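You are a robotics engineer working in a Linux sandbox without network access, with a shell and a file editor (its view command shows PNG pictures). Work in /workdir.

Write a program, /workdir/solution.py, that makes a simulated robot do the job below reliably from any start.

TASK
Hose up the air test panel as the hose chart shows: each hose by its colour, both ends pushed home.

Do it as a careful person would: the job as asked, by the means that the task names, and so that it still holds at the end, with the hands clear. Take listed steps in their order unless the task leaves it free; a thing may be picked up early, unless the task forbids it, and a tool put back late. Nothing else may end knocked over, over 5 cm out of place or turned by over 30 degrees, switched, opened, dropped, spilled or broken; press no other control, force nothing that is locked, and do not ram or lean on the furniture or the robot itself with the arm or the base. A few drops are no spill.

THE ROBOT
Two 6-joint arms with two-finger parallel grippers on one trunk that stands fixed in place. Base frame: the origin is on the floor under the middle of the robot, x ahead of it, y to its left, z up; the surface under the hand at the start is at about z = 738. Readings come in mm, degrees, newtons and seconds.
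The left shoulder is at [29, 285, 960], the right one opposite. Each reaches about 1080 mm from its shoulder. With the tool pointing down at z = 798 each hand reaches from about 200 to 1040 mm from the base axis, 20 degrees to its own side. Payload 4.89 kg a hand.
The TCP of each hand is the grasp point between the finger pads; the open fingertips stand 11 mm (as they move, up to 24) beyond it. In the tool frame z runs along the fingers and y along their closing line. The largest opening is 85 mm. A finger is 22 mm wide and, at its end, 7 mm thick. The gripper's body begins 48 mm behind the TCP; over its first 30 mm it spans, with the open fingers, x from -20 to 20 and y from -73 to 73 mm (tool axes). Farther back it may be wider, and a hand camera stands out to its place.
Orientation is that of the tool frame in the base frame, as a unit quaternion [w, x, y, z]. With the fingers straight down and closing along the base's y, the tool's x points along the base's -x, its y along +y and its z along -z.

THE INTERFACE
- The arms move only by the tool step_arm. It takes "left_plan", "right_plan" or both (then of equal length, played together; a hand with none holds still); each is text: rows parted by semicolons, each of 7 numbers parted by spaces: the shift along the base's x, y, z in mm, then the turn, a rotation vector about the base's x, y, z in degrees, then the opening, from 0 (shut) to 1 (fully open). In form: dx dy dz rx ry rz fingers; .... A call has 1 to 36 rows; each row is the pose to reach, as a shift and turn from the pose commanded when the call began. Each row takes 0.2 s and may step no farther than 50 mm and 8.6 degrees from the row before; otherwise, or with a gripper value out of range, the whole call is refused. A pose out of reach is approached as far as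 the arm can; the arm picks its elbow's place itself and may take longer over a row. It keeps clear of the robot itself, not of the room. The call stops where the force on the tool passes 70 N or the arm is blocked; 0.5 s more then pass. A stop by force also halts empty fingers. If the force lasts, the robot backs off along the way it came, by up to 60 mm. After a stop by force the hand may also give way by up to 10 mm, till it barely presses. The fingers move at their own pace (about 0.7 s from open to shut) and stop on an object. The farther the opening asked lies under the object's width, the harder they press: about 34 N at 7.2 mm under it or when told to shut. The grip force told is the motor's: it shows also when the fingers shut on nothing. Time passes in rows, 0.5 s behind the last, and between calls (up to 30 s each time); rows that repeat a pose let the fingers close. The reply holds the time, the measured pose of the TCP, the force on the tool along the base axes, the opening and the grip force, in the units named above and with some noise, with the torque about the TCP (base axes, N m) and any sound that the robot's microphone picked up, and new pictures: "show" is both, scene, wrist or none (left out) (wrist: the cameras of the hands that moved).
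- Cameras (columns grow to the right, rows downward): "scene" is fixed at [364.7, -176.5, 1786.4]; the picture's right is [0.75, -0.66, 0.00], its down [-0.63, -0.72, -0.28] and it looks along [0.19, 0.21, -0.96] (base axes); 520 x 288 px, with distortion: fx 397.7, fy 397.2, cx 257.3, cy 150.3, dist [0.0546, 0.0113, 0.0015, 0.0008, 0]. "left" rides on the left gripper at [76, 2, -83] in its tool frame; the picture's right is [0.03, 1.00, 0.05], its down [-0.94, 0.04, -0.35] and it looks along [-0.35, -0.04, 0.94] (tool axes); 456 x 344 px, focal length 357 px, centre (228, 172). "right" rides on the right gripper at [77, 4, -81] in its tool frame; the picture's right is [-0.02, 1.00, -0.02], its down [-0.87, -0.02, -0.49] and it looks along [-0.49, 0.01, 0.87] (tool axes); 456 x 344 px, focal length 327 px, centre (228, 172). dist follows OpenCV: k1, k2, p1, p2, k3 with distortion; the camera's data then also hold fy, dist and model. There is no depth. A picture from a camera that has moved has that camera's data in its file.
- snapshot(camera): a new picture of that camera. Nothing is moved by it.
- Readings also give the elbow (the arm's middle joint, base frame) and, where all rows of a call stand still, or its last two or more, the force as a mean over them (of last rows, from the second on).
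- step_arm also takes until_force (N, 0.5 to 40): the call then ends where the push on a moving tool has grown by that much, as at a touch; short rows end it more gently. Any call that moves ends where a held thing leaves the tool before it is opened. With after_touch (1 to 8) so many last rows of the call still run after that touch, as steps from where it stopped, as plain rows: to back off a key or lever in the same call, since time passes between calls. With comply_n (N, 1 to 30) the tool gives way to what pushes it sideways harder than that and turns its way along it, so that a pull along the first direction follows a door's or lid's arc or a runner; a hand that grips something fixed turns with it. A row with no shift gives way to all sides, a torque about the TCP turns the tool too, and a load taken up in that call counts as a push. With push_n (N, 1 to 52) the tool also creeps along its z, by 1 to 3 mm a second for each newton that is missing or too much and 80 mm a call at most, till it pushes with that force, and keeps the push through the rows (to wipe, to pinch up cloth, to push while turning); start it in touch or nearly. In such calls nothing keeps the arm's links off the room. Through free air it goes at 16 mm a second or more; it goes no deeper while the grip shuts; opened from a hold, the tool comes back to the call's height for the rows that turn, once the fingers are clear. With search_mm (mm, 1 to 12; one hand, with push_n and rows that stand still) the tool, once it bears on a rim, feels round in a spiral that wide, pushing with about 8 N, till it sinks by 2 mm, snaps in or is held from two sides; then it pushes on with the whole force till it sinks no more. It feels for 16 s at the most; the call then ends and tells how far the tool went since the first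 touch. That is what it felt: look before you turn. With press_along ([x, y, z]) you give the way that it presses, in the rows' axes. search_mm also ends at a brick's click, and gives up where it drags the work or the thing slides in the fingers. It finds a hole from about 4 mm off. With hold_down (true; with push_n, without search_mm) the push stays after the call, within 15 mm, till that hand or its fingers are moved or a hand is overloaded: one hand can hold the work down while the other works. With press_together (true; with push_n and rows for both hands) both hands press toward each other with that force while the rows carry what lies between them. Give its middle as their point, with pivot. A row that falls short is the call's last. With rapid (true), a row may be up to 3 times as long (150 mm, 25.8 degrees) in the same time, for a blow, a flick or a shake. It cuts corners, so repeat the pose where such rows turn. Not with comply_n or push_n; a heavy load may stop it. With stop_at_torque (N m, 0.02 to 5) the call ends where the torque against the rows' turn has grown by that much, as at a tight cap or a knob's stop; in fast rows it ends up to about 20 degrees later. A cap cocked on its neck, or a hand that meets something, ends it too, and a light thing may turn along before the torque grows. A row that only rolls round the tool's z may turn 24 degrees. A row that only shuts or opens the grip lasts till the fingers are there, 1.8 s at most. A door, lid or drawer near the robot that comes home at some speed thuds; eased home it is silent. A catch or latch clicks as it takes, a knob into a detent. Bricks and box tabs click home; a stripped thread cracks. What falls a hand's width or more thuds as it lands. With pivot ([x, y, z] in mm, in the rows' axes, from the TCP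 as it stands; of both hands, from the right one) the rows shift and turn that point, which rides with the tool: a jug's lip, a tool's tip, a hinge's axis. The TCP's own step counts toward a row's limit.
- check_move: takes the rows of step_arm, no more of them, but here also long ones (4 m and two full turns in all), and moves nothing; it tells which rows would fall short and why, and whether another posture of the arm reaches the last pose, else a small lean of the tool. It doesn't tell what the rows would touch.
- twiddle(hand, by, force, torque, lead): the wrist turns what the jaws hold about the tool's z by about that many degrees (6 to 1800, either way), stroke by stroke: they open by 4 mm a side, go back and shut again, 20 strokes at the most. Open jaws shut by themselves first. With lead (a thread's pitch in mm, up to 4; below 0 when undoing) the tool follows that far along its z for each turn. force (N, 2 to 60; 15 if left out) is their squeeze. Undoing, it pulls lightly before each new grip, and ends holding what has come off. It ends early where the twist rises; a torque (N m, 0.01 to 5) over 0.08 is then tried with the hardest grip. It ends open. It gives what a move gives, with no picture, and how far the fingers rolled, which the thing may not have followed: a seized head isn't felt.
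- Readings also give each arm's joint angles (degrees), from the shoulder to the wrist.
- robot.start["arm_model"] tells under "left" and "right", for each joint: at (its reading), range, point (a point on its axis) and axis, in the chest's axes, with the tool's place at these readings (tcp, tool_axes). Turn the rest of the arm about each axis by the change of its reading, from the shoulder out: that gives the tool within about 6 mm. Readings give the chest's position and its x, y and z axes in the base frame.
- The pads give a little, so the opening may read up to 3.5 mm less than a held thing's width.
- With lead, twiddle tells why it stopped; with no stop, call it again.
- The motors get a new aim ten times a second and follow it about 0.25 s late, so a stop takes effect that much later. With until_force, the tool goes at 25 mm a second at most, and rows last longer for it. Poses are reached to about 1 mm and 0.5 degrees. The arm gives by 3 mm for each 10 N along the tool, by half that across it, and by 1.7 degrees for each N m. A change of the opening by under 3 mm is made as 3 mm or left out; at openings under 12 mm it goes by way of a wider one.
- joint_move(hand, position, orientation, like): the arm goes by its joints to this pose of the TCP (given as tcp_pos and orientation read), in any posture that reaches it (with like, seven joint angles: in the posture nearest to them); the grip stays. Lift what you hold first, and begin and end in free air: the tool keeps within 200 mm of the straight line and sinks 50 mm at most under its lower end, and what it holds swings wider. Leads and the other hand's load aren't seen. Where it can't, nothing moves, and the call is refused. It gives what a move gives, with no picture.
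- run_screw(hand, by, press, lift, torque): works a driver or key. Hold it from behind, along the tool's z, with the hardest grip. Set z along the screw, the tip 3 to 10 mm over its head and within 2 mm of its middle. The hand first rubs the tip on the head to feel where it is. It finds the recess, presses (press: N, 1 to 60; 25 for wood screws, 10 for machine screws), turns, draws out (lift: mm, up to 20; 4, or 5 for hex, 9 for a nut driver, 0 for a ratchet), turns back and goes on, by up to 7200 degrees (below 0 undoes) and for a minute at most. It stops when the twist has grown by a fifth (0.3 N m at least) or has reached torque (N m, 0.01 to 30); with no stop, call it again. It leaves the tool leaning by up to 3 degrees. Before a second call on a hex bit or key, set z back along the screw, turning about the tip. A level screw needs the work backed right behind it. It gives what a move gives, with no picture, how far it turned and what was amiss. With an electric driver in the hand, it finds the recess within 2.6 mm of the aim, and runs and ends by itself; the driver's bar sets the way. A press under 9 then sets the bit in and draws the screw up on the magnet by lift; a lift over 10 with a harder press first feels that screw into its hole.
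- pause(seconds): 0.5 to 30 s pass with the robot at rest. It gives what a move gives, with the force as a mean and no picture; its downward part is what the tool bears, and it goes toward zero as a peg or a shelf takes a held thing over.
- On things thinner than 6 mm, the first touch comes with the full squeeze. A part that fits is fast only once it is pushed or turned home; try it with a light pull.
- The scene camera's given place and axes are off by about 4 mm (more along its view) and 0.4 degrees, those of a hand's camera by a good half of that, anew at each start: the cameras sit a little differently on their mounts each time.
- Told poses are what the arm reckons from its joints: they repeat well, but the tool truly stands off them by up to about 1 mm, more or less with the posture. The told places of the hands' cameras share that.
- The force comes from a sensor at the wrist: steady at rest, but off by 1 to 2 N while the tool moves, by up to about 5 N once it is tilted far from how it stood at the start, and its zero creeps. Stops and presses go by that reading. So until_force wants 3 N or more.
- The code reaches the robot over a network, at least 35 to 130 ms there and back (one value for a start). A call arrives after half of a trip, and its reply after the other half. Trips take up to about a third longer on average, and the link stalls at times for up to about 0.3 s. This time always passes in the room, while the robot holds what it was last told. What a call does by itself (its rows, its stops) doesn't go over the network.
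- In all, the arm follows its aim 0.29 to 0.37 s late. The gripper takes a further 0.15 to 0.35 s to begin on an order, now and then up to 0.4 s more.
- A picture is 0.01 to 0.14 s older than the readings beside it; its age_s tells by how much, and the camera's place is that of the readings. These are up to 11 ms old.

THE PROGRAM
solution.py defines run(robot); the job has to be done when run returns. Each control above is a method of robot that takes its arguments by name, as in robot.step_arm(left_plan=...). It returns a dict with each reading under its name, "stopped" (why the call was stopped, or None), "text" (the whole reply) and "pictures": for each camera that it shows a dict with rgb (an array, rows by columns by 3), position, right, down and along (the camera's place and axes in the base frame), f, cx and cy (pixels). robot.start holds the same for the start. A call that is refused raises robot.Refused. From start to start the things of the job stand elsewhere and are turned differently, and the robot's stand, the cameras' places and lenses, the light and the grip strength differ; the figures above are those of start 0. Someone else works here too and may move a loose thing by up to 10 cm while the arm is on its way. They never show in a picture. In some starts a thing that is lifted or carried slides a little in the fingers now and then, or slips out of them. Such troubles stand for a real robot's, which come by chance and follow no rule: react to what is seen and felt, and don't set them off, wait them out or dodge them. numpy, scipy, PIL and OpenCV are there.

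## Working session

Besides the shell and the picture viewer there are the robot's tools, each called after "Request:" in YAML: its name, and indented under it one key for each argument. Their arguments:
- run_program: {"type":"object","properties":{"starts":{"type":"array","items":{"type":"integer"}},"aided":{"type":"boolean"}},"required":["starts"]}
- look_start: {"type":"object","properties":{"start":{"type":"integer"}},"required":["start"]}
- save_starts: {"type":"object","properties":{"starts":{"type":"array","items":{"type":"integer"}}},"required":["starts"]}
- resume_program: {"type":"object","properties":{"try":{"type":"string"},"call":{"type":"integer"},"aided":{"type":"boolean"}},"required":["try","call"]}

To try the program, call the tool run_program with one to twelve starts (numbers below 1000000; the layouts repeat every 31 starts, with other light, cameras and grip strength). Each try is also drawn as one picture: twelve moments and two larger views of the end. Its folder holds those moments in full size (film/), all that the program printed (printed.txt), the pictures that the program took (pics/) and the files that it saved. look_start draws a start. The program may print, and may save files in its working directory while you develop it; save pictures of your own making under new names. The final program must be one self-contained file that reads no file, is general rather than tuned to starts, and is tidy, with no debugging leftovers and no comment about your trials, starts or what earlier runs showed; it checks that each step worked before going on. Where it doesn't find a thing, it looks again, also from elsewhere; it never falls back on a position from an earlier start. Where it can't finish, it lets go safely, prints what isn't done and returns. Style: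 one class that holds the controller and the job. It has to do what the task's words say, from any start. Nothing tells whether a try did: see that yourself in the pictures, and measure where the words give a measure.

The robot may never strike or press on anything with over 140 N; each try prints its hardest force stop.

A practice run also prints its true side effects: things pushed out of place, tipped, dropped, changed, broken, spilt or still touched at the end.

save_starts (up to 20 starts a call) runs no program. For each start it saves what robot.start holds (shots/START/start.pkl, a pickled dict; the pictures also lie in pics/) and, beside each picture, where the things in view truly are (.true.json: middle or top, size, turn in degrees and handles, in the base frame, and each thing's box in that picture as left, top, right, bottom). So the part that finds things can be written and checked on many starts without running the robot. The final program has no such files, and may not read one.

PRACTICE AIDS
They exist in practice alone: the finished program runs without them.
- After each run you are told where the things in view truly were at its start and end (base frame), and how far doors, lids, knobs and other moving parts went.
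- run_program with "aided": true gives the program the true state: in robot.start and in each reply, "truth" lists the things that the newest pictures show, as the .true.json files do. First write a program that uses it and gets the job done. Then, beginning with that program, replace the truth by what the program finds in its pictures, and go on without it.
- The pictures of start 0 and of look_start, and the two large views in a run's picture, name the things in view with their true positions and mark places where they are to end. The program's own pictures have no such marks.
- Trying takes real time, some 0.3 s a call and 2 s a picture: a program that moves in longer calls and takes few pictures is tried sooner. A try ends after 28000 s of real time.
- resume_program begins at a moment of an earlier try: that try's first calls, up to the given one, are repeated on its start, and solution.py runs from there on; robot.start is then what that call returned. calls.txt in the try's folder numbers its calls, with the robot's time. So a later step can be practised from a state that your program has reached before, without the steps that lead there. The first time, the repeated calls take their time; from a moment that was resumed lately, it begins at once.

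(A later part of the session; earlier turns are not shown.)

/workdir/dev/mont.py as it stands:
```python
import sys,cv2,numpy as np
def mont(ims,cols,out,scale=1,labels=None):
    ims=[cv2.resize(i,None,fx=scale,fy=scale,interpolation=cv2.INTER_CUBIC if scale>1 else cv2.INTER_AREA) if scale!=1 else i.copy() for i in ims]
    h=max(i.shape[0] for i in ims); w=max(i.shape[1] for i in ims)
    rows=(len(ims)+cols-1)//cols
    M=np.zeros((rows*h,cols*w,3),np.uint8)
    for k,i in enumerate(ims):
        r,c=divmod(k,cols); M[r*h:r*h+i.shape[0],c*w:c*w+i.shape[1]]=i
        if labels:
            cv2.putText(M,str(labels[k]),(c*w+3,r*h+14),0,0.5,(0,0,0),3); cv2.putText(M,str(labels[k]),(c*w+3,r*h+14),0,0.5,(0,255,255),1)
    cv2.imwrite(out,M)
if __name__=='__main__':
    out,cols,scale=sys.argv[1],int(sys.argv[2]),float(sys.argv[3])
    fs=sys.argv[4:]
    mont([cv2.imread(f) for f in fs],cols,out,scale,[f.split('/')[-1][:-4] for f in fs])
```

View /workdir/dev/a.png

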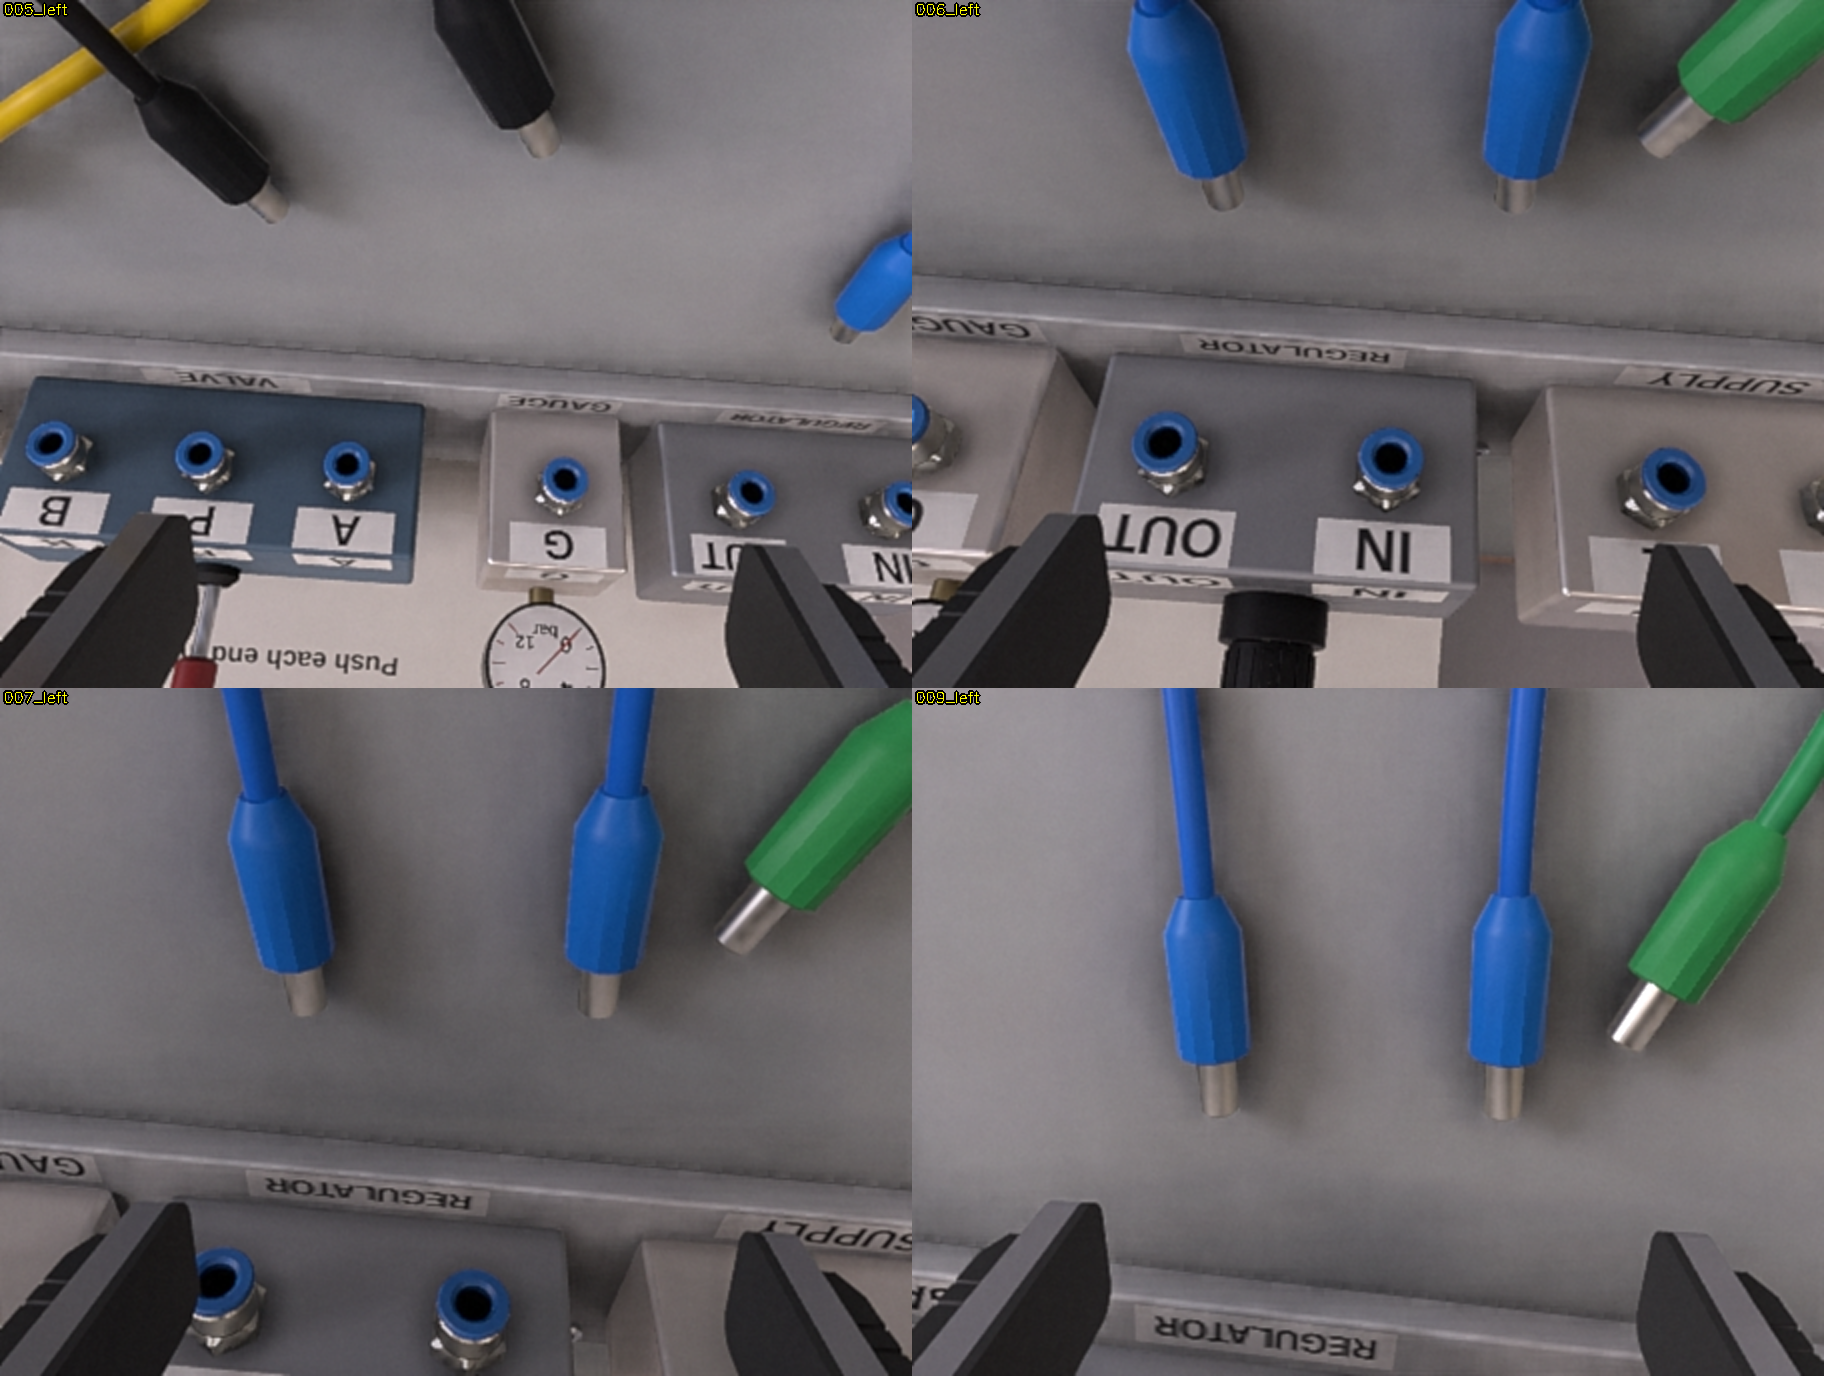

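View /workdir/dev/b.png

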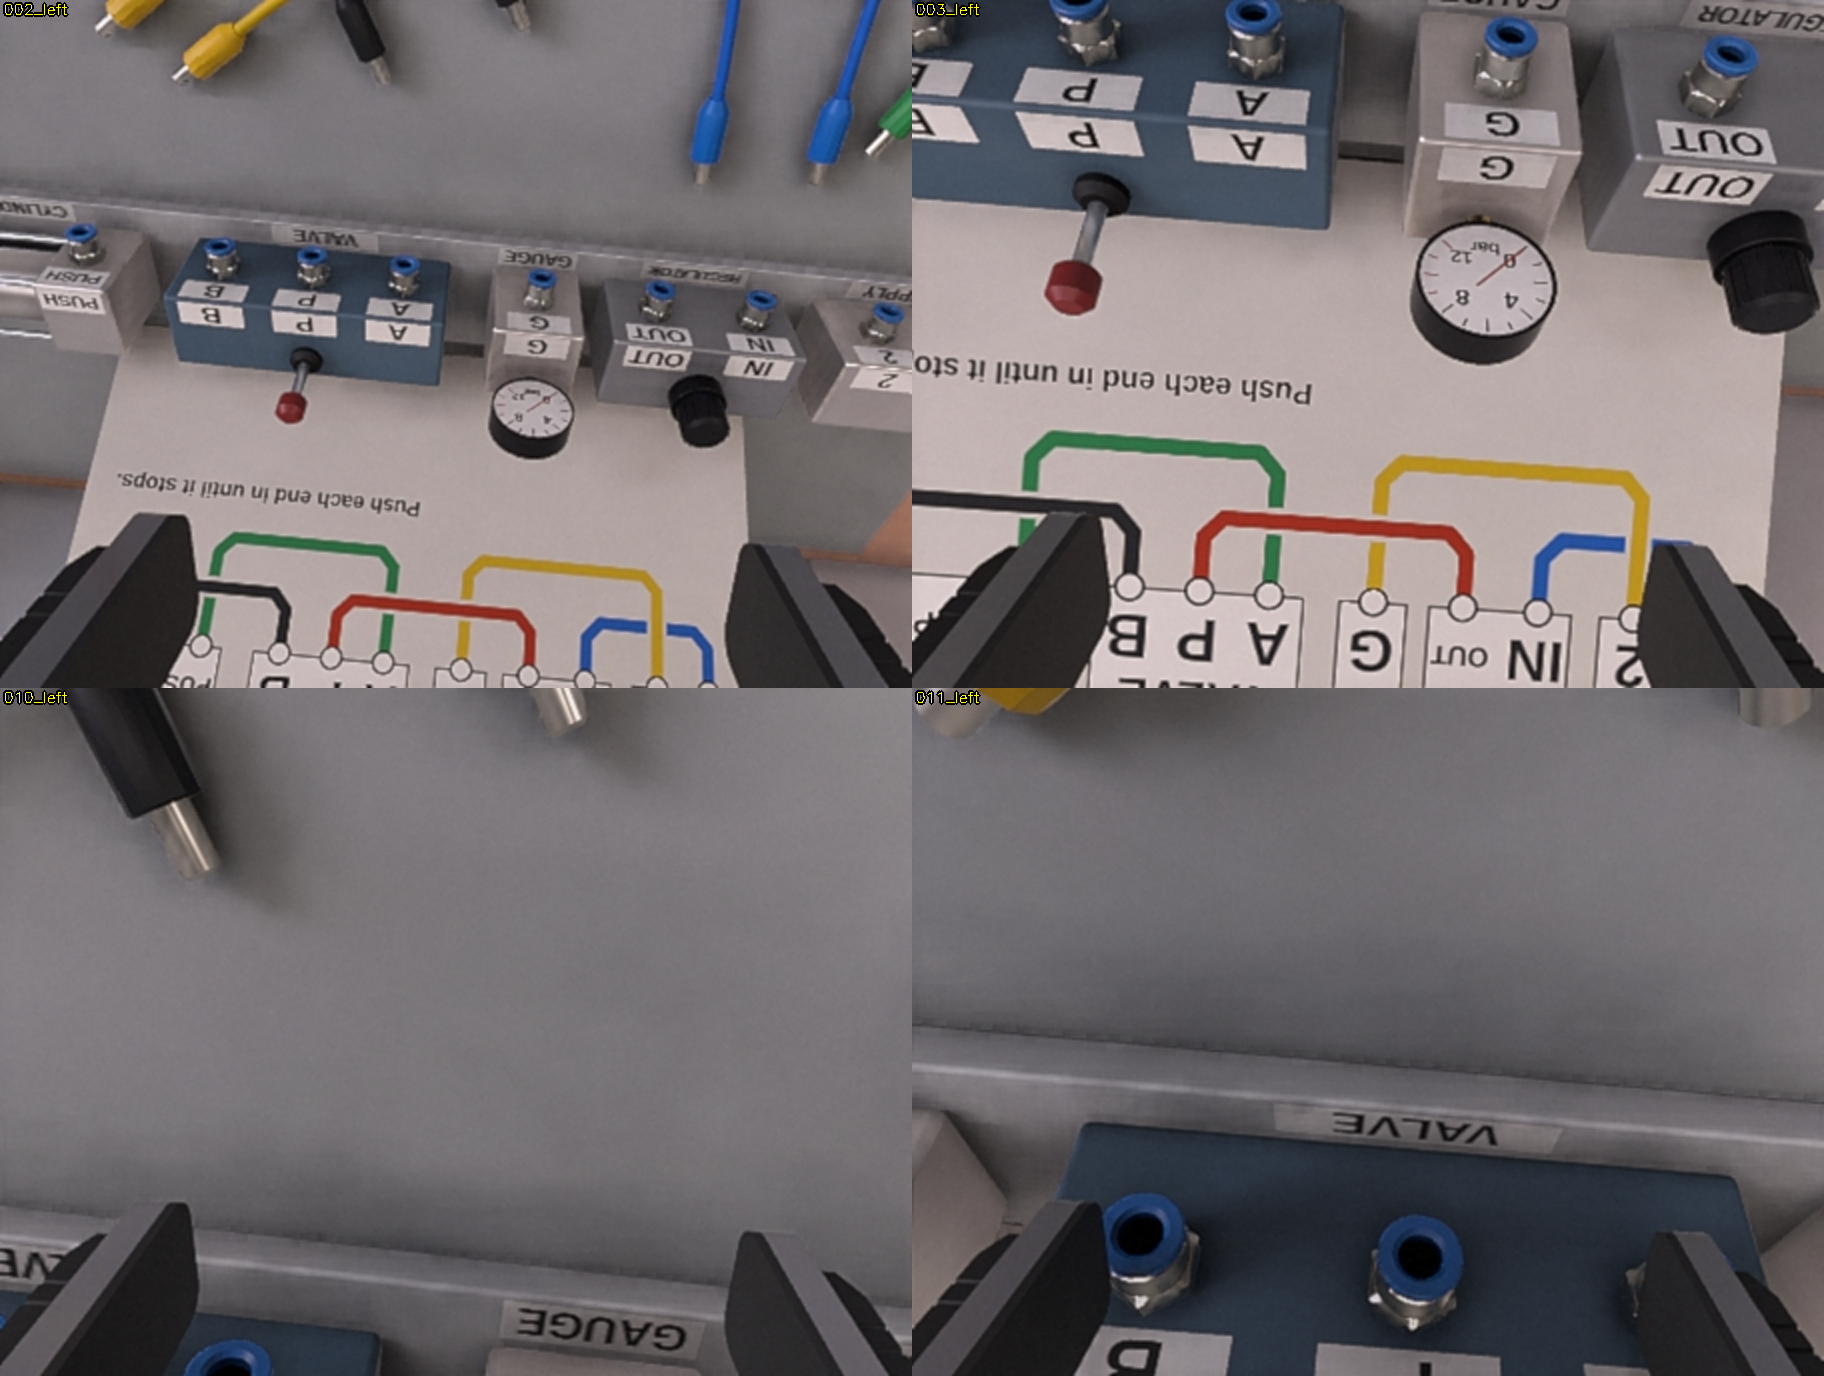

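View /workdir/dev/c.png

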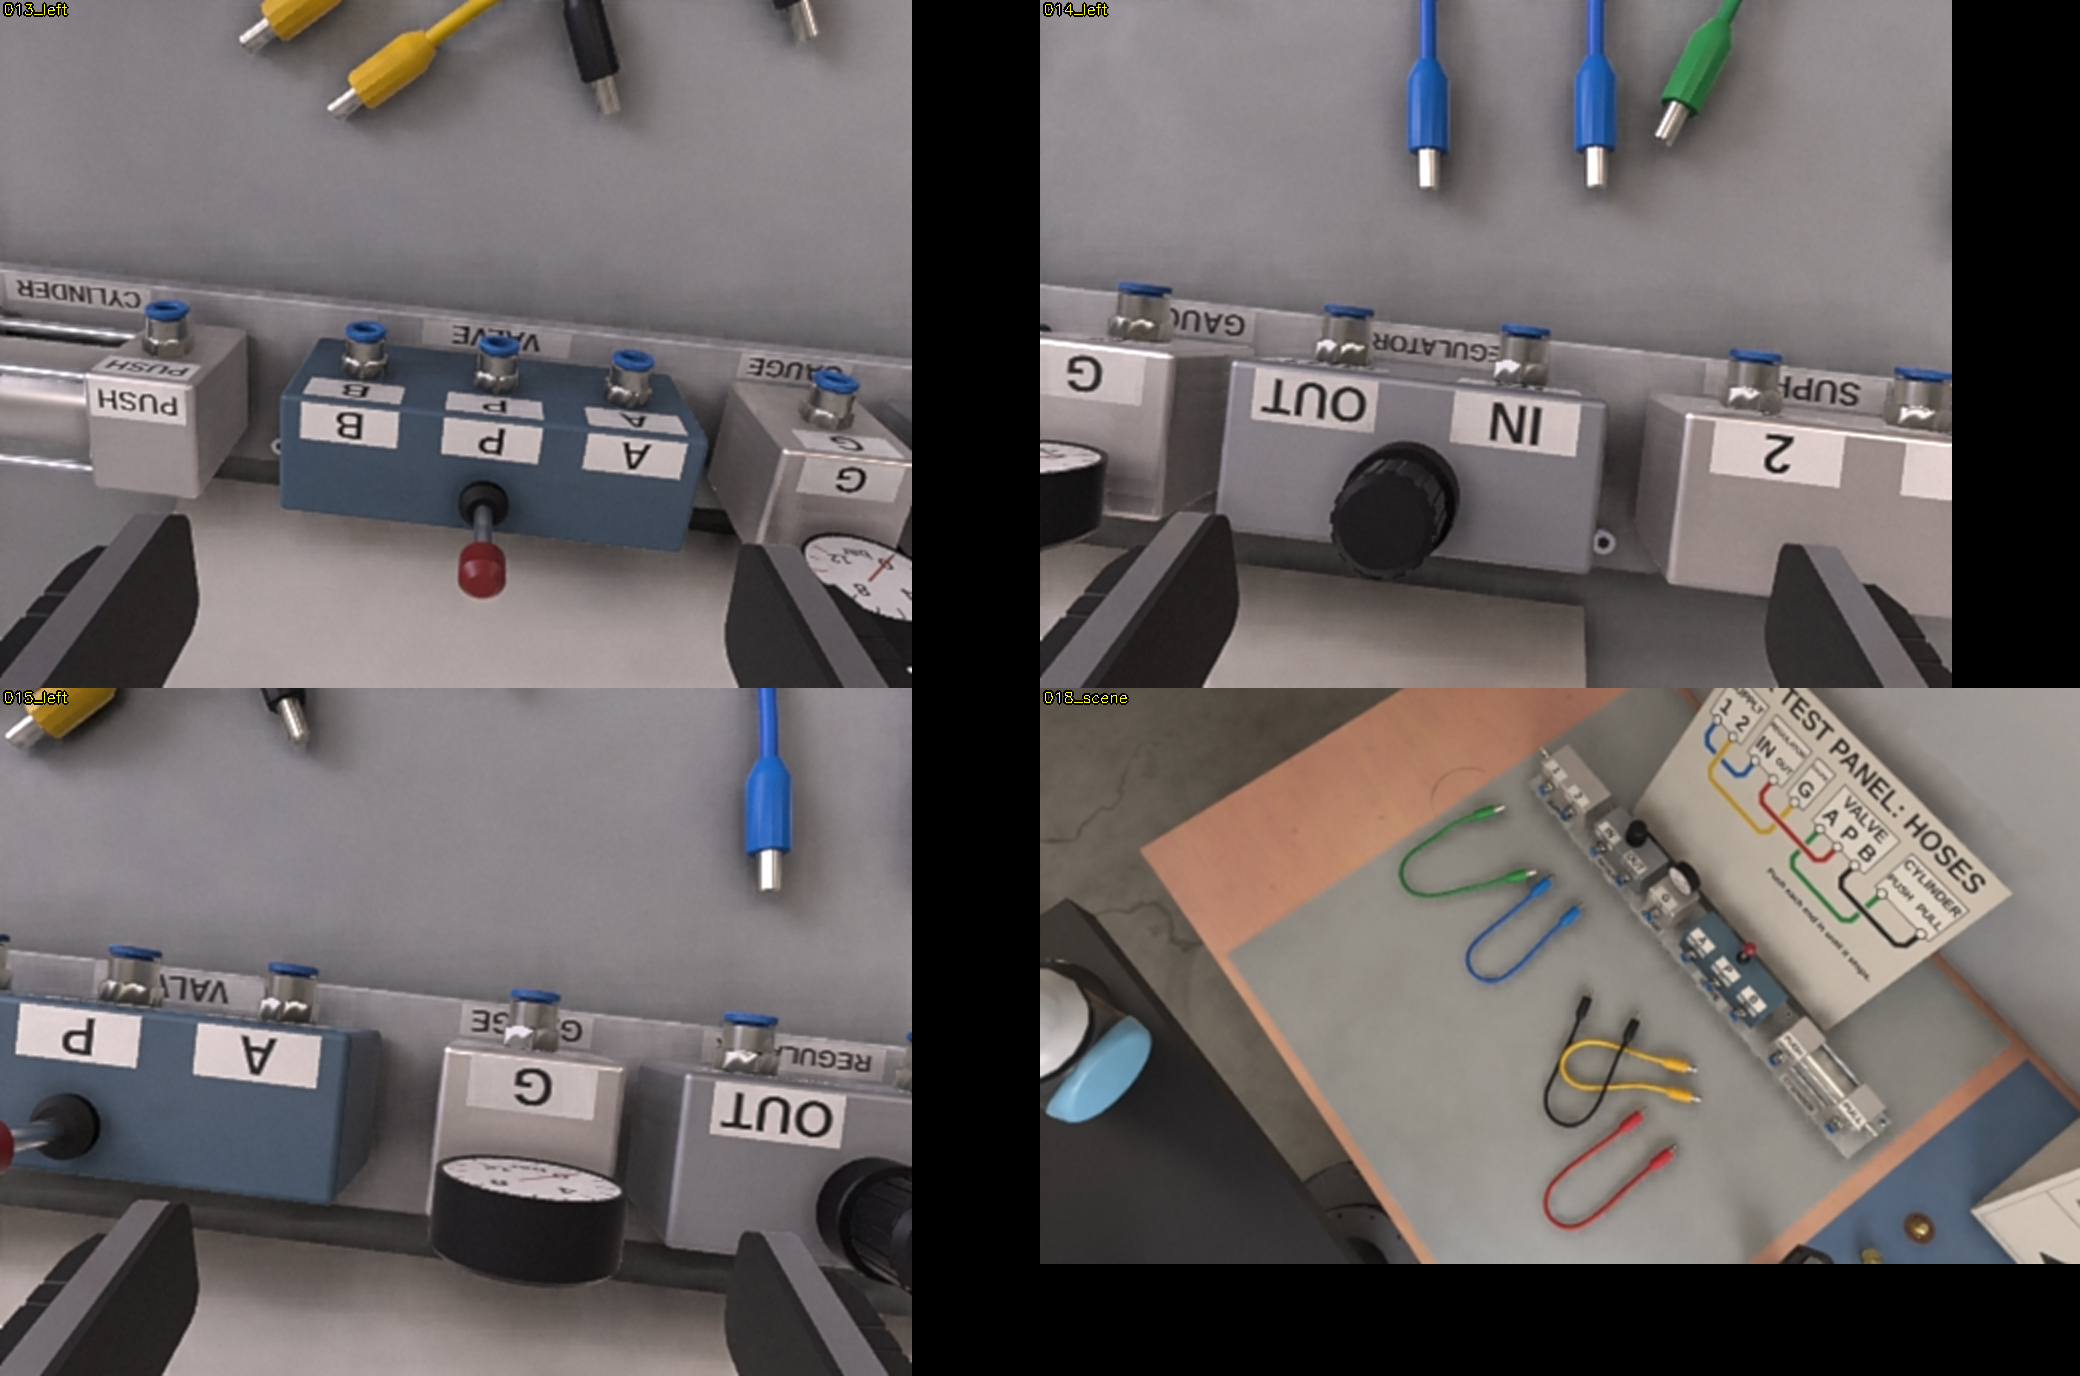

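```bash
cd /workdir && cat > dev/util.py << 'EOF'
import json,cv2,numpy as np,pickle
def load(path):
    if path.endswith('.png'): path=path[:-4]
    d=json.load(open(path+'.json')); d={k:(np.array(v) if isinstance(v,list) else v) for k,v in d.items()}
    d['rgb']=cv2.imread(path+'.png')[:,:,::-1].copy(); return d
def ray(c,u,v):
    d=c['right']*(u-c['cx'])/c['f']+c['down']*(v-c['cy'])/c['f']+c['along']; return d/np.linalg.norm(d)
def tri(obs):
    A=np.zeros((3,3));b=np.zeros(3)
    for c,u,v in obs:
        d=ray(c,u,v);M=np.eye(3)-np.outer(d,d);A+=M;b+=M@c['position']
    p=np.linalg.solve(A,b)
    return p,[round(float(np.linalg.norm(np.cross(p-c['position'],ray(c,u,v)))),2) for c,u,v in obs]
def onz(c,u,v,z):
    d=ray(c,u,v);return c['position']+d*(z-c['position'][2])/d[2]
EOF
cd dev; python3 -c "
from util import *
np.set_printoptions(precision=1,suppress=True)
P=lambda n:load('../runs/003_start0/pics/%03d_left'%n)
h=lambda n,u,v:(P(n),(u%912)/2,(v%688)/2)
print('IN',tri([h(6,1390,459),h(7,473,1305),h(2,760,301),(P(14),(1526-1040)/2,328/2)]))
print('OUT',tri([h(6,1163,442),h(7,226,1282),h(2,660,291),h(5,750,492),(P(14),(1348-1040)/2,308/2)]))
print('G',tri([h(2,542,279),h(5,565,480),h(3,1511,35)]))
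print('A',tri([h(2,404,266),h(5,346,464),h(3,1254,16)]))
print('P',tri([h(2,312,258),h(5,199,453),h(11,1419,1257)]))
print('B',tri([h(2,219,248),h(5,50,442),h(11,1143,1234)]))
print('2',tri([h(2,888,314),h(6,1674,479),(P(14),(1756-1040)/2,353/2)]))
print('PUSH',tri([h(2,80,235),h(13,167,313)]))
print('lever',tri([h(2,291,408),h(3,1073,288),h(13,481,570)]))
print('gauge',tri([h(2,531,410),h(3,1485,283),h(5,545,668)]))
print('valve corner',tri([h(2,441,309),h(3,1334,124),h(13,706,440)]))
print('valve foot',tri([h(2,450,263),h(5,424,404),h(13,678,374)]))
c=P(14)
for u,v in[(1428,188),(1428,150),(1428,76),(1428,55),(1408,110),(1449,110),(1419,170),(1439,170),(1420,20),(1435,20)]: print(onz(c,(u-1040)/2,v/2,745.5))
"

```

```text
IN (array([734.7, 151.2, 783.4]), [0.1, 0.55, 0.73, 0.26])
OUT (array([731.2,  96.5, 783. ]), [0.42, 2.01, 0.62, 0.39, 0.95])
G (array([725.8,  31.5, 783.3]), [0.21, 0.26, 0.19])
A (array([721.8, -43.4, 782.7]), [0.27, 0.08, 0.19])
P (array([718.7, -93.4, 782.7]), [0.38, 0.29, 0.41])
B (array([ 715. , -143.4,  782.6]), [0.6, 0.31, 0.69])
2 (array([739.5, 221.3, 783.3]), [0.45, 0.08, 0.38])
PUSH (array([ 710.2, -218.6,  783.1]), [0.43, 0.43])
lever (array([767.8, -96.6, 849. ]), [0.24, 0.07, 0.17])
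gauge (array([771.4,  28.4, 838.6]), [0.66, 0.43, 0.59])
valve corner (array([739.1, -20.3, 804.3]), [5.0, 2.19, 2.83])
valve foot (array([738. , -19.1, 752.8]), [1.51, 1.32, 2.11])
[684.8 113.7 745.5]
[671.1 113.2 745.5]
[644.3 112.1 745.5]
[636.7 111.8 745.5]
[656.8 105.3 745.5]
[656.4 120.2 745.5]
[678.4 110.2 745.5]
[678.2 117.5 745.5]
[624.2 108.3 745.5]
[624.1 113.8 745.5]
```

```bash
cd /workdir && cat > dev/base.py << 'EOF'
import numpy as np, pickle
from scipy.spatial.transform import Rotation as Rot
np.set_printoptions(precision=1,suppress=True)
def Rq(q): return Rot.from_quat([q[1],q[2],q[3],q[0]])
DOWN=Rq([0,0,1,0])
def T(pitch,yaw=0): return Rot.from_euler('z',yaw,degrees=True)*Rot.from_euler('y',-pitch,degrees=True)*DOWN
def U(yaw): return np.array([np.cos(np.radians(yaw)),np.sin(np.radians(yaw)),0])
Z=np.array([0,0,1.])
STD=('clock','left_','right_','chest','left j','right j')
class C:
    def __init__(s,robot):
        s.r=robot; s.last=robot.start; s.log=[]; s.g={'left':1,'right':1}
        s.cmd={}
        for h in('left','right'): s.sync(h)
    def sync(s,h): s.cmd[h]=(np.array(s.last[h+'_tcp_pos']),Rq(s.last[h+'_orientation']))
    def rep(s,h,o,tag=''):
        s.last=o; s.log.append(o)
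        print(len(s.log),tag,o['clock'],'cmd',s.cmd[h][0],'pos',o[h+'_tcp_pos'],'F',o.get(h+'_mean force',o[h+'_force']),'T',o[h+'_torque'],'w',o[h+'_gripper_width'],o[h+'_grasp_force'],[l for l in o['text'].split('\n') if not l.startswith(STD)])
    def go(s,h,p=None,R=None,g=None,show='none',step=40,hold=2,tag='',**kw):
        p0,R0=s.cmd[h]
        if p is None:p=p0
        if R is None:R=R0
        if g is not None: s.g[h]=g
        d=np.array(p)-p0; w=np.degrees((R*R0.inv()).as_rotvec())
        n=int(max(1,np.ceil(np.linalg.norm(d)/step),np.ceil(np.linalg.norm(w)/8)))
        rows=';'.join(' '.join('%.3f'%v for v in [*(d*i/n),*(w*i/n),s.g[h]]) for i in list(range(1,n+1))+[n]*hold)
        o=s.r.step_arm(**{h+'_plan':rows},show=show,**kw)
        s.cmd[h]=(np.array(p,float),R); s.rep(h,o,tag)
        if o['stopped']: s.sync(h)
        return o
    def save(s): pickle.dump(s.log,open('log.pkl','wb'))
EOF
cat dev/base.py > solution.py; cat >> solution.py << 'EOF'
def run(robot):
    c=C(robot); h='left'
    c.go('right',[500,-400,1050],DOWN)
    for g in (0,14/85,30/85,45/85):
        c.go(h,[450,100,775],T(0),g)
        c.go(h,[450,100,750],step=2,until_force=5,tag='touch %.2f'%g)
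        c.go(h,tag='still')
        c.go(h,c.cmd[h][0]+10*Z,tag='up',show='wrist'); c.sync(h)
    c.go(h,[450,100,800],T(15),14/85)
    c.go(h,[450,100,775])
    c.go(h,[450,100,750],step=2,until_force=5,tag='touch tilt')
    c.go(h,c.cmd[h][0]+40*Z,tag='up'); c.sync(h)
    R=T(15,2); ctr=np.array([662,175,745.5]); grip=ctr-4*U(2)
    tcp=grip-R.apply([0,0,15])
    c.go(h,tcp+50*Z,R,30/85,show='wrist')
    c.go(h,tcp,step=10,show='wrist')
    c.go(h,g=0,show='wrist')
    c.go(h,tcp+45*Z,show='both')
    c.go(h,tcp+150*Z-50*U(0),step=20,show='both')
    c.go(h,tcp+330*Z-50*U(0),step=20,show='both')
    c.go('right',[400,-150,950],T(50,55),show='both')
    c.go(h,tcp+100*Z-50*U(0),step=20,show='both')
    c.go('right',[400,-150,900],T(40,55),show='both')
    port=np.array([743,271.2,783.2]); R=T(15,-3.8); a=U(-3.8)
    tcp=port-27*a-R.apply([0,0,15])
    c.go(h,tcp-30*a,R,step=20,show='both')
    c.go(h,tcp-4*a,step=20,show='wrist')
    for i in range(12):
        o=c.go(h,c.cmd[h][0]+2*a,step=1,hold=3,show='wrist' if i%3==2 else 'none',tag='in')
        if np.linalg.norm(o[h+'_force'])>45: break
    c.go(h,g=30/85,show='wrist')
    c.go(h,c.cmd[h][0]+80*Z,show='both')
    print(c.last['truth'])
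    c.save()
EOF
```

```text
(no output)
```

Request:
run_program:
  starts: [0]
  aided: true

```text
start 0: the program ran to its end; ended at 80 s after 44 calls; force stops 0; side effects: none; picture: runs/004_start0/film.png
truly, at the start (base frame, mm): green air hose middle [573.0, 293.0, 743.0]; green hose plug middle [678.0, 315.0, 746.0], turned -111.0 degrees; green hose plug middle [647.0, 208.0, 746.0], turned -115.0 degrees; blue air hose middle [566.0, 141.0, 743.0]; blue hose plug middle [662.0, 175.0, 746.0], turned -88.0 degrees; blue hose plug middle [664.0, 115.0, 746.0], turned -88.0 degrees; black air hose middle [515.0, -68.0, 746.0]; black hose plug middle [590.0, 5.0, 746.0], turned -63.0 degrees; black hose plug middle [616.0, -61.0, 747.0], turned -68.0 degrees; yellow air hose middle [557.0, -82.0, 746.0]; yellow hose plug middle [627.0, -141.0, 747.0], turned -146.0 degrees; yellow hose plug middle [604.0, -173.0, 746.0], turned -146.0 degrees; red air hose middle [436.0, -177.0, 743.0]; red hose plug middle [534.0, -153.0, 746.0], turned -94.0 degrees; red hose plug middle [531.0, -213.0, 746.0], turned -93.0 degrees; black regulator bonnet middle [513.0, -420.0, 778.0], turned -145.0 degrees
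truly, at the end (base frame, mm): green air hose middle [571.0, 287.0, 743.0]; green hose plug middle [677.0, 311.0, 746.0], turned -108.0 degrees; green hose plug middle [649.0, 208.0, 746.0], turned -110.0 degrees; blue air hose middle [597.0, 248.0, 745.0]; blue hose plug middle [710.0, 227.0, 746.0], turned -119.0 degrees; blue hose plug middle [610.0, 132.0, 746.0], turned -157.0 degrees; black air hose middle [515.0, -68.0, 746.0]; black hose plug middle [590.0, 5.0, 746.0], turned -63.0 degrees; black hose plug middle [616.0, -61.0, 747.0], turned -68.0 degrees; yellow air hose middle [557.0, -82.0, 746.0]; yellow hose plug middle [627.0, -141.0, 747.0], turned -146.0 degrees; yellow hose plug middle [604.0, -173.0, 746.0], turned -146.0 degrees; red air hose middle [436.0, -177.0, 743.0]; red hose plug middle [534.0, -153.0, 746.0], turned -94.0 degrees; red hose plug middle [531.0, -213.0, 746.0], turned -93.0 degrees; black regulator bonnet middle [513.0, -420.0, 778.0], turned -145.0 degrees
e': [571.0, 287.0, 743.0], 'corners': [[516.0, 275.0, 741.0], [629.0, 216.0, 746.0], [656.0, 317.0, 746.0], [530.0, 324.0, 742.0]], 'top_z': 746.0}, {'name': 'green hose plug', 'centre': [677.0, 311.0, 746.0], 'size': [14.0, 14.0, 46.0], 'yaw': -108.0, 'tilt': 90, 'foot_top_z': [739.0, 753.0]}, {'name': 'green hose plug', 'centre': [649.0, 208.0, 746.0], 'size': [14.0, 14.0, 46.0], 'yaw': -110.0, 'tilt': 90, 'foot_top_z': [738.0, 753.0]}, {'name': 'blue air hose', 'centre': [597.0, 248.0, 745.0], 'corners': [[544.0, 266.0, 747.0], [601.0, 151.0, 747.0], [691.0, 237.0, 746.0], [580.0, 302.0, 743.0]], 'top_z': 748.0}, {'name': 'blue hose plug', 'centre': [710.0, 227.0, 746.0], 'size': [14.0, 14.0, 46.0], 'yaw': -119.0, 'tilt': 90, 'foot_top_z': [738.0, 754.0]}, {'name': 'blue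 hose plug', 'centre': [610.0, 132.0, 746.0], 'size': [14.0, 14.0, 46.0], 'yaw': -157.0, 'tilt': 89, 'foot_top_z': [738.0, 755.0]}, {'name': 'black air hose', 'centre': [515.0, -68.0, 746.0], 'corners': [[456.0, -72.0, 744.0], [470.0, -109.0, 749.0], [597.0, -69.0, 748.0], [571.0, -5.0, 746.0]], 'top_z': 750.0}, {'name': 'black hose plug', 'centre': [590.0, 5.0, 746.0], 'size': [14.0, 14.0, 46.0], 'yaw': -63.0, 'tilt': 90, 'foot_top_z': [738.0, 754.0]}, {'name': 'black hose plug', 'centre': [616.0, -61.0, 747.0], 'size': [14.0, 14.0, 46.0], 'yaw': -68.0, 'tilt': 86, 'foot_top_z': [737.0, 756.0]}, {'name': 'yellow air hose', 'centre': [557.0, -82.0, 746.0], 'corners': [[503.0, -56.0, 748.0], [592.0, -155.0, 746.0], [615.0, -124.0, 749.0], [530.0, -29.0, 751.0]], 'top_z': 752.0}, {'name': 'yellow hose plug', 'centre': [627.0, -141.0, 747.0], 'size': [14.0, 14.0, 46.0], 'yaw': -146.0, 'tilt': 85, 'foot_top_z': [736.0, 757.0]}, {'name': 'yellow hose plug', 'centre': [604.0, -173.0, 746.0], 'size': [14.0, 14.0, 46.0], 'yaw': -146.0, 'tilt': 90, 'foot_top_z': [738.0, 754.0]}, {'name': 'red air hose', 'centre': [436.0, -177.0, 743.0], 'corners': [[381.0, -154.0, 742.0], [378.0, -194.0, 742.0], [510.0, -212.0, 746.0], [513.0, -152.0, 746.0]], 'top_z': 746.0}, {'name': 'red hose plug', 'centre': [534.0, -153.0, 746.0], 'size': [14.0, 14.0, 46.0], 'yaw': -94.0, 'tilt': 90, 'foot_top_z': [738.0, 753.0]}, {'name': 'red hose plug', 'centre': [531.0, -213.0, 746.0], 'size': [14.0, 14.0, 46.0], 'yaw': -93.0, 'tilt': 90, 'foot_top_z': [738.0, 753.0]}, {'name': 'black regulator bonnet', 'centre': [513.0, -420.0, 778.0], 'size': [53.0, 53.0, 78.0], 'yaw': -145.0, 'tilt': 0, 'foot_top_z': [738.0, 817.0]}]
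```

```bash
cd /workdir; cat runs/004*/printed.txt; ls runs/004*/pics/*.png
```

```text
1  2.1 cmd [ 500. -400. 1050.] pos [500.0, -400.1, 1050.6] F [-0.19, -0.85, 0.28] T [0.02, 0.07, 0.01] w 85.3 0.1 []
2  4.7 cmd [450. 100. 775.] pos [449.8, 100.3, 775.0] F [0.54, -0.32, 0.17] T [-0.03, 0.08, 0.01] w 0.0 27.6 []
3 touch 0.00 7.1 cmd [450. 100. 750.] pos [449.7, 100.3, 762.4] F [0.4, -0.1, 0.9] T [-0.01, 0.04, 0.02] w 0.0 27.1 ["stopped in row 9 (left hand): the force on the tool changed by as much as was asked; the commanded pose now lies on the row's line, as far along as the tool got"]
4 still 8.3 cmd [449.7 100.3 762.4] pos [449.7, 100.2, 762.4] F [0.28, -0.02, 0.7] T [-0.01, 0.04, 0.02] w 0.0 27.8 []
5 up 9.6 cmd [449.7 100.3 772.4] pos [450.1, 100.4, 772.6] F [0.15, 0.02, 0.47] T [-0.02, 0.02, 0.01] w 0.0 27.1 []
6  10.8 cmd [450. 100. 775.] pos [449.4, 99.4, 774.5] F [0.08, -0.13, 0.24] T [0.01, 0.0, -0.01] w 14.0 0.1 []
7 touch 0.16 13.1 cmd [450. 100. 750.] pos [448.9, 99.3, 763.0] F [0.1, 0.2, 0.8] T [-0.02, 0.01, 0.03] w 14.0 0.0 ["stopped in row 9 (left hand): the force on the tool changed by as much as was asked; the commanded pose now lies on the row's line, as far along as the tool got"]
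8 still 14.3 cmd [448.9  99.3 763. ] pos [448.9, 99.3, 763.0] F [0.29, 0.08, 0.47] T [0.01, 0.03, 0.02] w 14.0 0.1 []
9 up 15.6 cmd [448.9  99.3 773. ] pos [450.0, 100.1, 772.7] F [0.18, 0.05, -0.11] T [0.03, 0.0, 0.0] w 14.0 0.0 []
10  16.9 cmd [450. 100. 775.] pos [449.9, 99.8, 774.7] F [0.34, 0.09, -0.34] T [-0.01, 0.05, -0.01] w 30.0 0.0 []
11 touch 0.35 19.2 cmd [450. 100. 750.] pos [450.0, 99.5, 762.2] F [0.3, -0.1, 0.7] T [0.01, 0.01, 0.02] w 30.0 0.1 ["stopped in row 9 (left hand): the force on the tool changed by as much as was asked; the commanded pose now lies on the row's line, as far along as the tool got"]
12 still 20.4 cmd [450.   99.5 762.2] pos [450.0, 99.5, 762.2] F [0.06, -0.21, 0.43] T [0.0, 0.01, 0.03] w 30.0 0.0 []
13 up 21.7 cmd [450.   99.5 772.2] pos [450.0, 99.6, 771.9] F [0.39, 0.34, -0.25] T [-0.05, 0.09, -0.01] w 30.0 0.0 []
14  23.0 cmd [450. 100. 775.] pos [450.0, 99.6, 774.9] F [0.08, -0.04, -0.07] T [0.02, 0.01, -0.01] w 44.8 0.0 []
15 touch 0.53 25.5 cmd [450. 100. 750.] pos [449.9, 99.3, 760.4] F [0.1, 0.0, 1.2] T [0.0, 0.0, 0.02] w 44.8 0.1 ["stopped in row 10 (left hand): the force on the tool changed by as much as was asked; the commanded pose now lies on the row's line, as far along as the tool got"]
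16 still 26.8 cmd [449.9  99.3 760.4] pos [449.8, 99.3, 760.4] F [0.17, 0.16, 0.58] T [-0.02, 0.03, 0.03] w 44.8 0.1 []
17 up 28.0 cmd [449.9  99.3 770.4] pos [449.6, 99.5, 769.9] F [0.3, 0.27, 0.26] T [-0.06, 0.05, -0.01] w 44.8 0.0 []
18  29.5 cmd [450. 100. 800.] pos [450.4, 100.2, 800.3] F [-0.11, 0.06, 0.68] T [-0.01, -0.06, -0.01] w 14.0 0.0 []
19  30.7 cmd [450. 100. 775.] pos [450.1, 100.7, 774.8] F [0.4, -0.2, 0.13] T [0.0, 0.03, 0.0] w 14.0 0.1 []
20 touch tilt 32.8 cmd [450. 100. 750.] pos [450.5, 100.5, 764.8] F [0.2, -0.7, 1.1] T [0.08, -0.01, 0.02] w 14.0 0.1 ["stopped in row 8 (left hand): the force on the tool changed by as much as was asked; the commanded pose now lies on the row's line, as far along as the tool got"]
21 up 34.1 cmd [450.5 100.5 804.8] pos [450.6, 100.1, 805.0] F [-0.2, 0.16, 0.4] T [-0.02, 0.03, -0.02] w 14.0 0.0 []
22  36.3 cmd [654.1 174.7 810. ] pos [653.9, 175.1, 809.4] F [0.48, 0.19, 0.08] T [-0.03, -0.04, -0.01] w 30.0 0.0 []
23  38.4 cmd [654.1 174.7 760. ] pos [654.3, 173.2, 769.4] F [-3.69, -2.65, 20.57] T [0.48, 0.08, 0.09] w 30.0 0.7 []
24  40.2 cmd [654.1 174.7 760. ] pos [653.4, 173.8, 765.1] F [-2.65, -2.08, 14.7] T [-0.06, 0.11, 0.01] w 14.4 33.6 []
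25  41.7 cmd [654.1 174.7 805. ] pos [653.8, 174.8, 804.9] F [0.43, 0.02, 0.36] T [0.01, 0.11, -0.02] w 14.4 33.9 []
26  44.0 cmd [604.1 174.7 910. ] pos [603.6, 175.0, 909.7] F [-0.36, 0.08, 0.19] T [-0.02, -0.05, -0.01] w 14.4 34.2 []
27  46.8 cmd [ 604.1  174.7 1090. ] pos [603.2, 174.8, 1089.8] F [-0.38, 0.19, 0.08] T [0.0, -0.07, -0.03] w 14.4 33.2 []
28  49.9 cmd [ 400. -150.  950.] pos [399.5, -150.7, 950.6] F [-0.05, 0.81, -1.66] T [0.28, -0.23, 0.01] w 85.3 0.0 []
29  53.4 cmd [604.1 174.7 860. ] pos [603.4, 174.4, 859.9] F [0.4, 0.14, 0.26] T [-0.04, 0.06, 0.0] w 14.4 33.9 []
30  54.9 cmd [ 400. -150.  900.] pos [399.6, -150.0, 900.4] F [0.53, -0.14, -1.65] T [0.21, -0.11, 0.03] w 85.3 0.1 []
31  57.5 cmd [682.3 275.2 797.7] pos [681.4, 275.2, 797.3] F [0.47, 0.27, -0.01] T [-0.02, 0.01, -0.02] w 14.4 34.0 []
32  59.0 cmd [708.2 273.5 797.7] pos [707.1, 273.3, 797.4] F [-0.1, 0.31, 0.14] T [-0.06, -0.1, -0.03] w 14.4 33.7 []
33 in 60.6 cmd [710.2 273.4 797.7] pos [709.9, 273.5, 797.1] F [0.13, 0.12, -0.11] T [0.01, 0.01, 0.0] w 14.4 33.9 []
34 in 62.3 cmd [712.2 273.2 797.7] pos [711.2, 273.6, 797.2] F [-0.04, 0.53, 0.24] T [-0.09, -0.01, -0.04] w 14.4 32.8 []
35 in 63.9 cmd [714.2 273.1 797.7] pos [712.5, 273.2, 797.3] F [-5.34, 1.42, 0.96] T [-0.06, 0.03, -0.03] w 14.4 33.7 []
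36 in 65.6 cmd [716.2 273.  797.7] pos [712.7, 273.2, 797.7] F [-12.16, 2.14, 2.46] T [-0.03, 0.07, -0.03] w 14.4 33.9 []
37 in 67.3 cmd [718.2 272.8 797.7] pos [712.8, 273.2, 797.8] F [-16.96, 2.62, 3.08] T [-0.03, 0.15, -0.05] w 14.4 34.1 []
38 in 68.9 cmd [720.2 272.7 797.7] pos [712.9, 273.2, 797.8] F [-21.33, 2.7, 3.8] T [-0.02, 0.22, -0.06] w 14.4 33.5 []
39 in 70.6 cmd [722.2 272.6 797.7] pos [712.8, 273.3, 797.9] F [-29.26, 3.05, 5.74] T [-0.04, 0.26, -0.1] w 14.4 34.4 []
40 in 72.2 cmd [724.2 272.5 797.7] pos [712.9, 273.3, 798.0] F [-35.75, 4.67, 7.03] T [-0.03, 0.36, -0.07] w 14.4 34.0 []
41 in 73.9 cmd [726.2 272.3 797.7] pos [712.9, 273.3, 798.0] F [-41.06, 5.06, 9.65] T [-0.02, 0.4, -0.09] w 14.4 33.9 []
42 in 75.6 cmd [728.2 272.2 797.7] pos [713.0, 273.2, 798.0] F [-48.14, 6.43, 10.46] T [0.06, 0.49, -0.03] w 14.4 33.5 []
43  78.1 cmd [728.2 272.2 797.7] pos [713.1, 273.4, 798.2] F [-0.48, 0.12, 0.13] T [-0.02, -0.05, -0.03] w 30.4 0.1 []
44  79.6 cmd [728.2 272.2 877.7] pos [727.5, 272.8, 877.9] F [-0.01, 0.38, 0.57] T [-0.07, 0.0, -0.04] w 30.4 0.1 []
[{'name': 'green air hose', 'centre': [571.0, 287.0, 743.0], 'corners': [[516.0, 275.0, 741.0], [629.0, 216.0, 746.0], [656.0, 317.0, 746.0], [530.0, 324.0, 742.0]], 'top_z': 746.0}, {'name': 'green hose plug', 'centre': [677.0, 311.0, 746.0], 'size': [14.0, 14.0, 46.0], 'yaw': -108.0, 'tilt': 90, 'foot_top_z': [739.0, 753.0]}, {'name': 'green hose plug', 'centre': [649.0, 208.0, 746.0], 'size': [14.0, 14.0, 46.0], 'yaw': -110.0, 'tilt': 90, 'foot_top_z': [738.0, 753.0]}, {'name': 'blue air hose', 'centre': [597.0, 248.0, 745.0], 'corners': [[544.0, 266.0, 747.0], [601.0, 151.0, 747.0], [691.0, 237.0, 746.0], [580.0, 302.0, 743.0]], 'top_z': 748.0}, {'name': 'blue hose plug', 'centre': [710.0, 227.0, 746.0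], 'size': [14.0, 14.0, 46.0], 'yaw': -119.0, 'tilt': 90, 'foot_top_z': [738.0, 754.0]}, {'name': 'blue hose plug', 'centre': [610.0, 132.0, 746.0], 'size': [14.0, 14.0, 46.0], 'yaw': -157.0, 'tilt': 89, 'foot_top_z': [738.0, 755.0]}, {'name': 'black air hose', 'centre': [515.0, -68.0, 746.0], 'corners': [[456.0, -72.0, 744.0], [470.0, -109.0, 749.0], [597.0, -69.0, 748.0], [571.0, -5.0, 746.0]], 'top_z': 750.0}, {'name': 'black hose plug', 'centre': [590.0, 5.0, 746.0], 'size': [14.0, 14.0, 46.0], 'yaw': -63.0, 'tilt': 90, 'foot_top_z': [738.0, 754.0]}, {'name': 'black hose plug', 'centre': [616.0, -61.0, 747.0], 'size': [14.0, 14.0, 46.0], 'yaw': -68.0, 'tilt': 86, 'foot_top_z': [737.0, 756.0]}, {'name': 'yellow air hose', 'centre': [557.0, -82.0, 746.0], 'corners': [[503.0, -56.0, 748.0], [592.0, -155.0, 746.0], [615.0, -124.0, 749.0], [530.0, -29.0, 751.0]], 'top_z': 752.0}, {'name': 'yellow hose plug', 'centre': [627.0, -141.0, 747.0], 'size': [14.0, 14.0, 46.0], 'yaw': -146.0, 'tilt': 85, 'foot_top_z': [736.0, 757.0]}, {'name': 'yellow hose plug', 'centre': [604.0, -173.0, 746.0], 'size': [14.0, 14.0, 46.0], 'yaw': -146.0, 'tilt': 90, 'foot_top_z': [738.0, 754.0]}, {'name': 'red air hose', 'centre': [436.0, -177.0, 743.0], 'corners': [[381.0, -154.0, 742.0], [378.0, -194.0, 742.0], [510.0, -212.0, 746.0], [513.0, -152.0, 746.0]], 'top_z': 746.0}, {'name': 'red hose plug', 'centre': [534.0, -153.0, 746.0], 'size': [14.0, 14.0, 46.0], 'yaw': -94.0, 'tilt': 90, 'foot_top_z': [738.0, 753.0]}, {'name': 'red hose plug', 'centre': [531.0, -213.0, 746.0], 'size': [14.0, 14.0, 46.0], 'yaw': -93.0, 'tilt': 90, 'foot_top_z': [738.0, 753.0]}, {'name': 'black regulator bonnet', 'centre': [513.0, -420.0, 778.0], 'size': [53.0, 53.0, 78.0], 'yaw': -145.0, 'tilt': 0, 'foot_top_z':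 [738.0, 817.0]}]
runs/004_start0/pics/000_left.png
runs/004_start0/pics/000_right.png
runs/004_start0/pics/000_scene.png
runs/004_start0/pics/006_left.png
runs/004_start0/pics/011_left.png
runs/004_start0/pics/016_left.png
runs/004_start0/pics/021_left.png
runs/004_start0/pics/027_left.png
runs/004_start0/pics/029_left.png
runs/004_start0/pics/030_left.png
runs/004_start0/pics/031_left.png
runs/004_start0/pics/031_scene.png
runs/004_start0/pics/032_left.png
runs/004_start0/pics/032_scene.png
runs/004_start0/pics/033_left.png
runs/004_start0/pics/033_scene.png
runs/004_start0/pics/034_right.png
runs/004_start0/pics/034_scene.png
runs/004_start0/pics/035_left.png
runs/004_start0/pics/035_scene.png
runs/004_start0/pics/036_right.png
runs/004_start0/pics/036_scene.png
runs/004_start0/pics/037_left.png
runs/004_start0/pics/037_scene.png
runs/004_start0/pics/038_left.png
runs/004_start0/pics/041_left.png
runs/004_start0/pics/045_left.png
runs/004_start0/pics/049_left.png
runs/004_start0/pics/052_left.png
runs/004_start0/pics/053_left.png
runs/004_start0/pics/053_scene.png
```

```bash
cd /workdir && P=runs/004_start0/pics; python3 dev/mont.py dev/a.png 4 0.95 $P/{027_left,029_left,030_left,031_left,032_left,032_scene,033_left,033_scene,034_right,035_scene,036_right,037_left,038_left,049_left,052_left,053_scene}.png; python3 dev/mont.py dev/b.png 2 2 $P/{037_left,038_left}.png
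```

```text
(no output)
```

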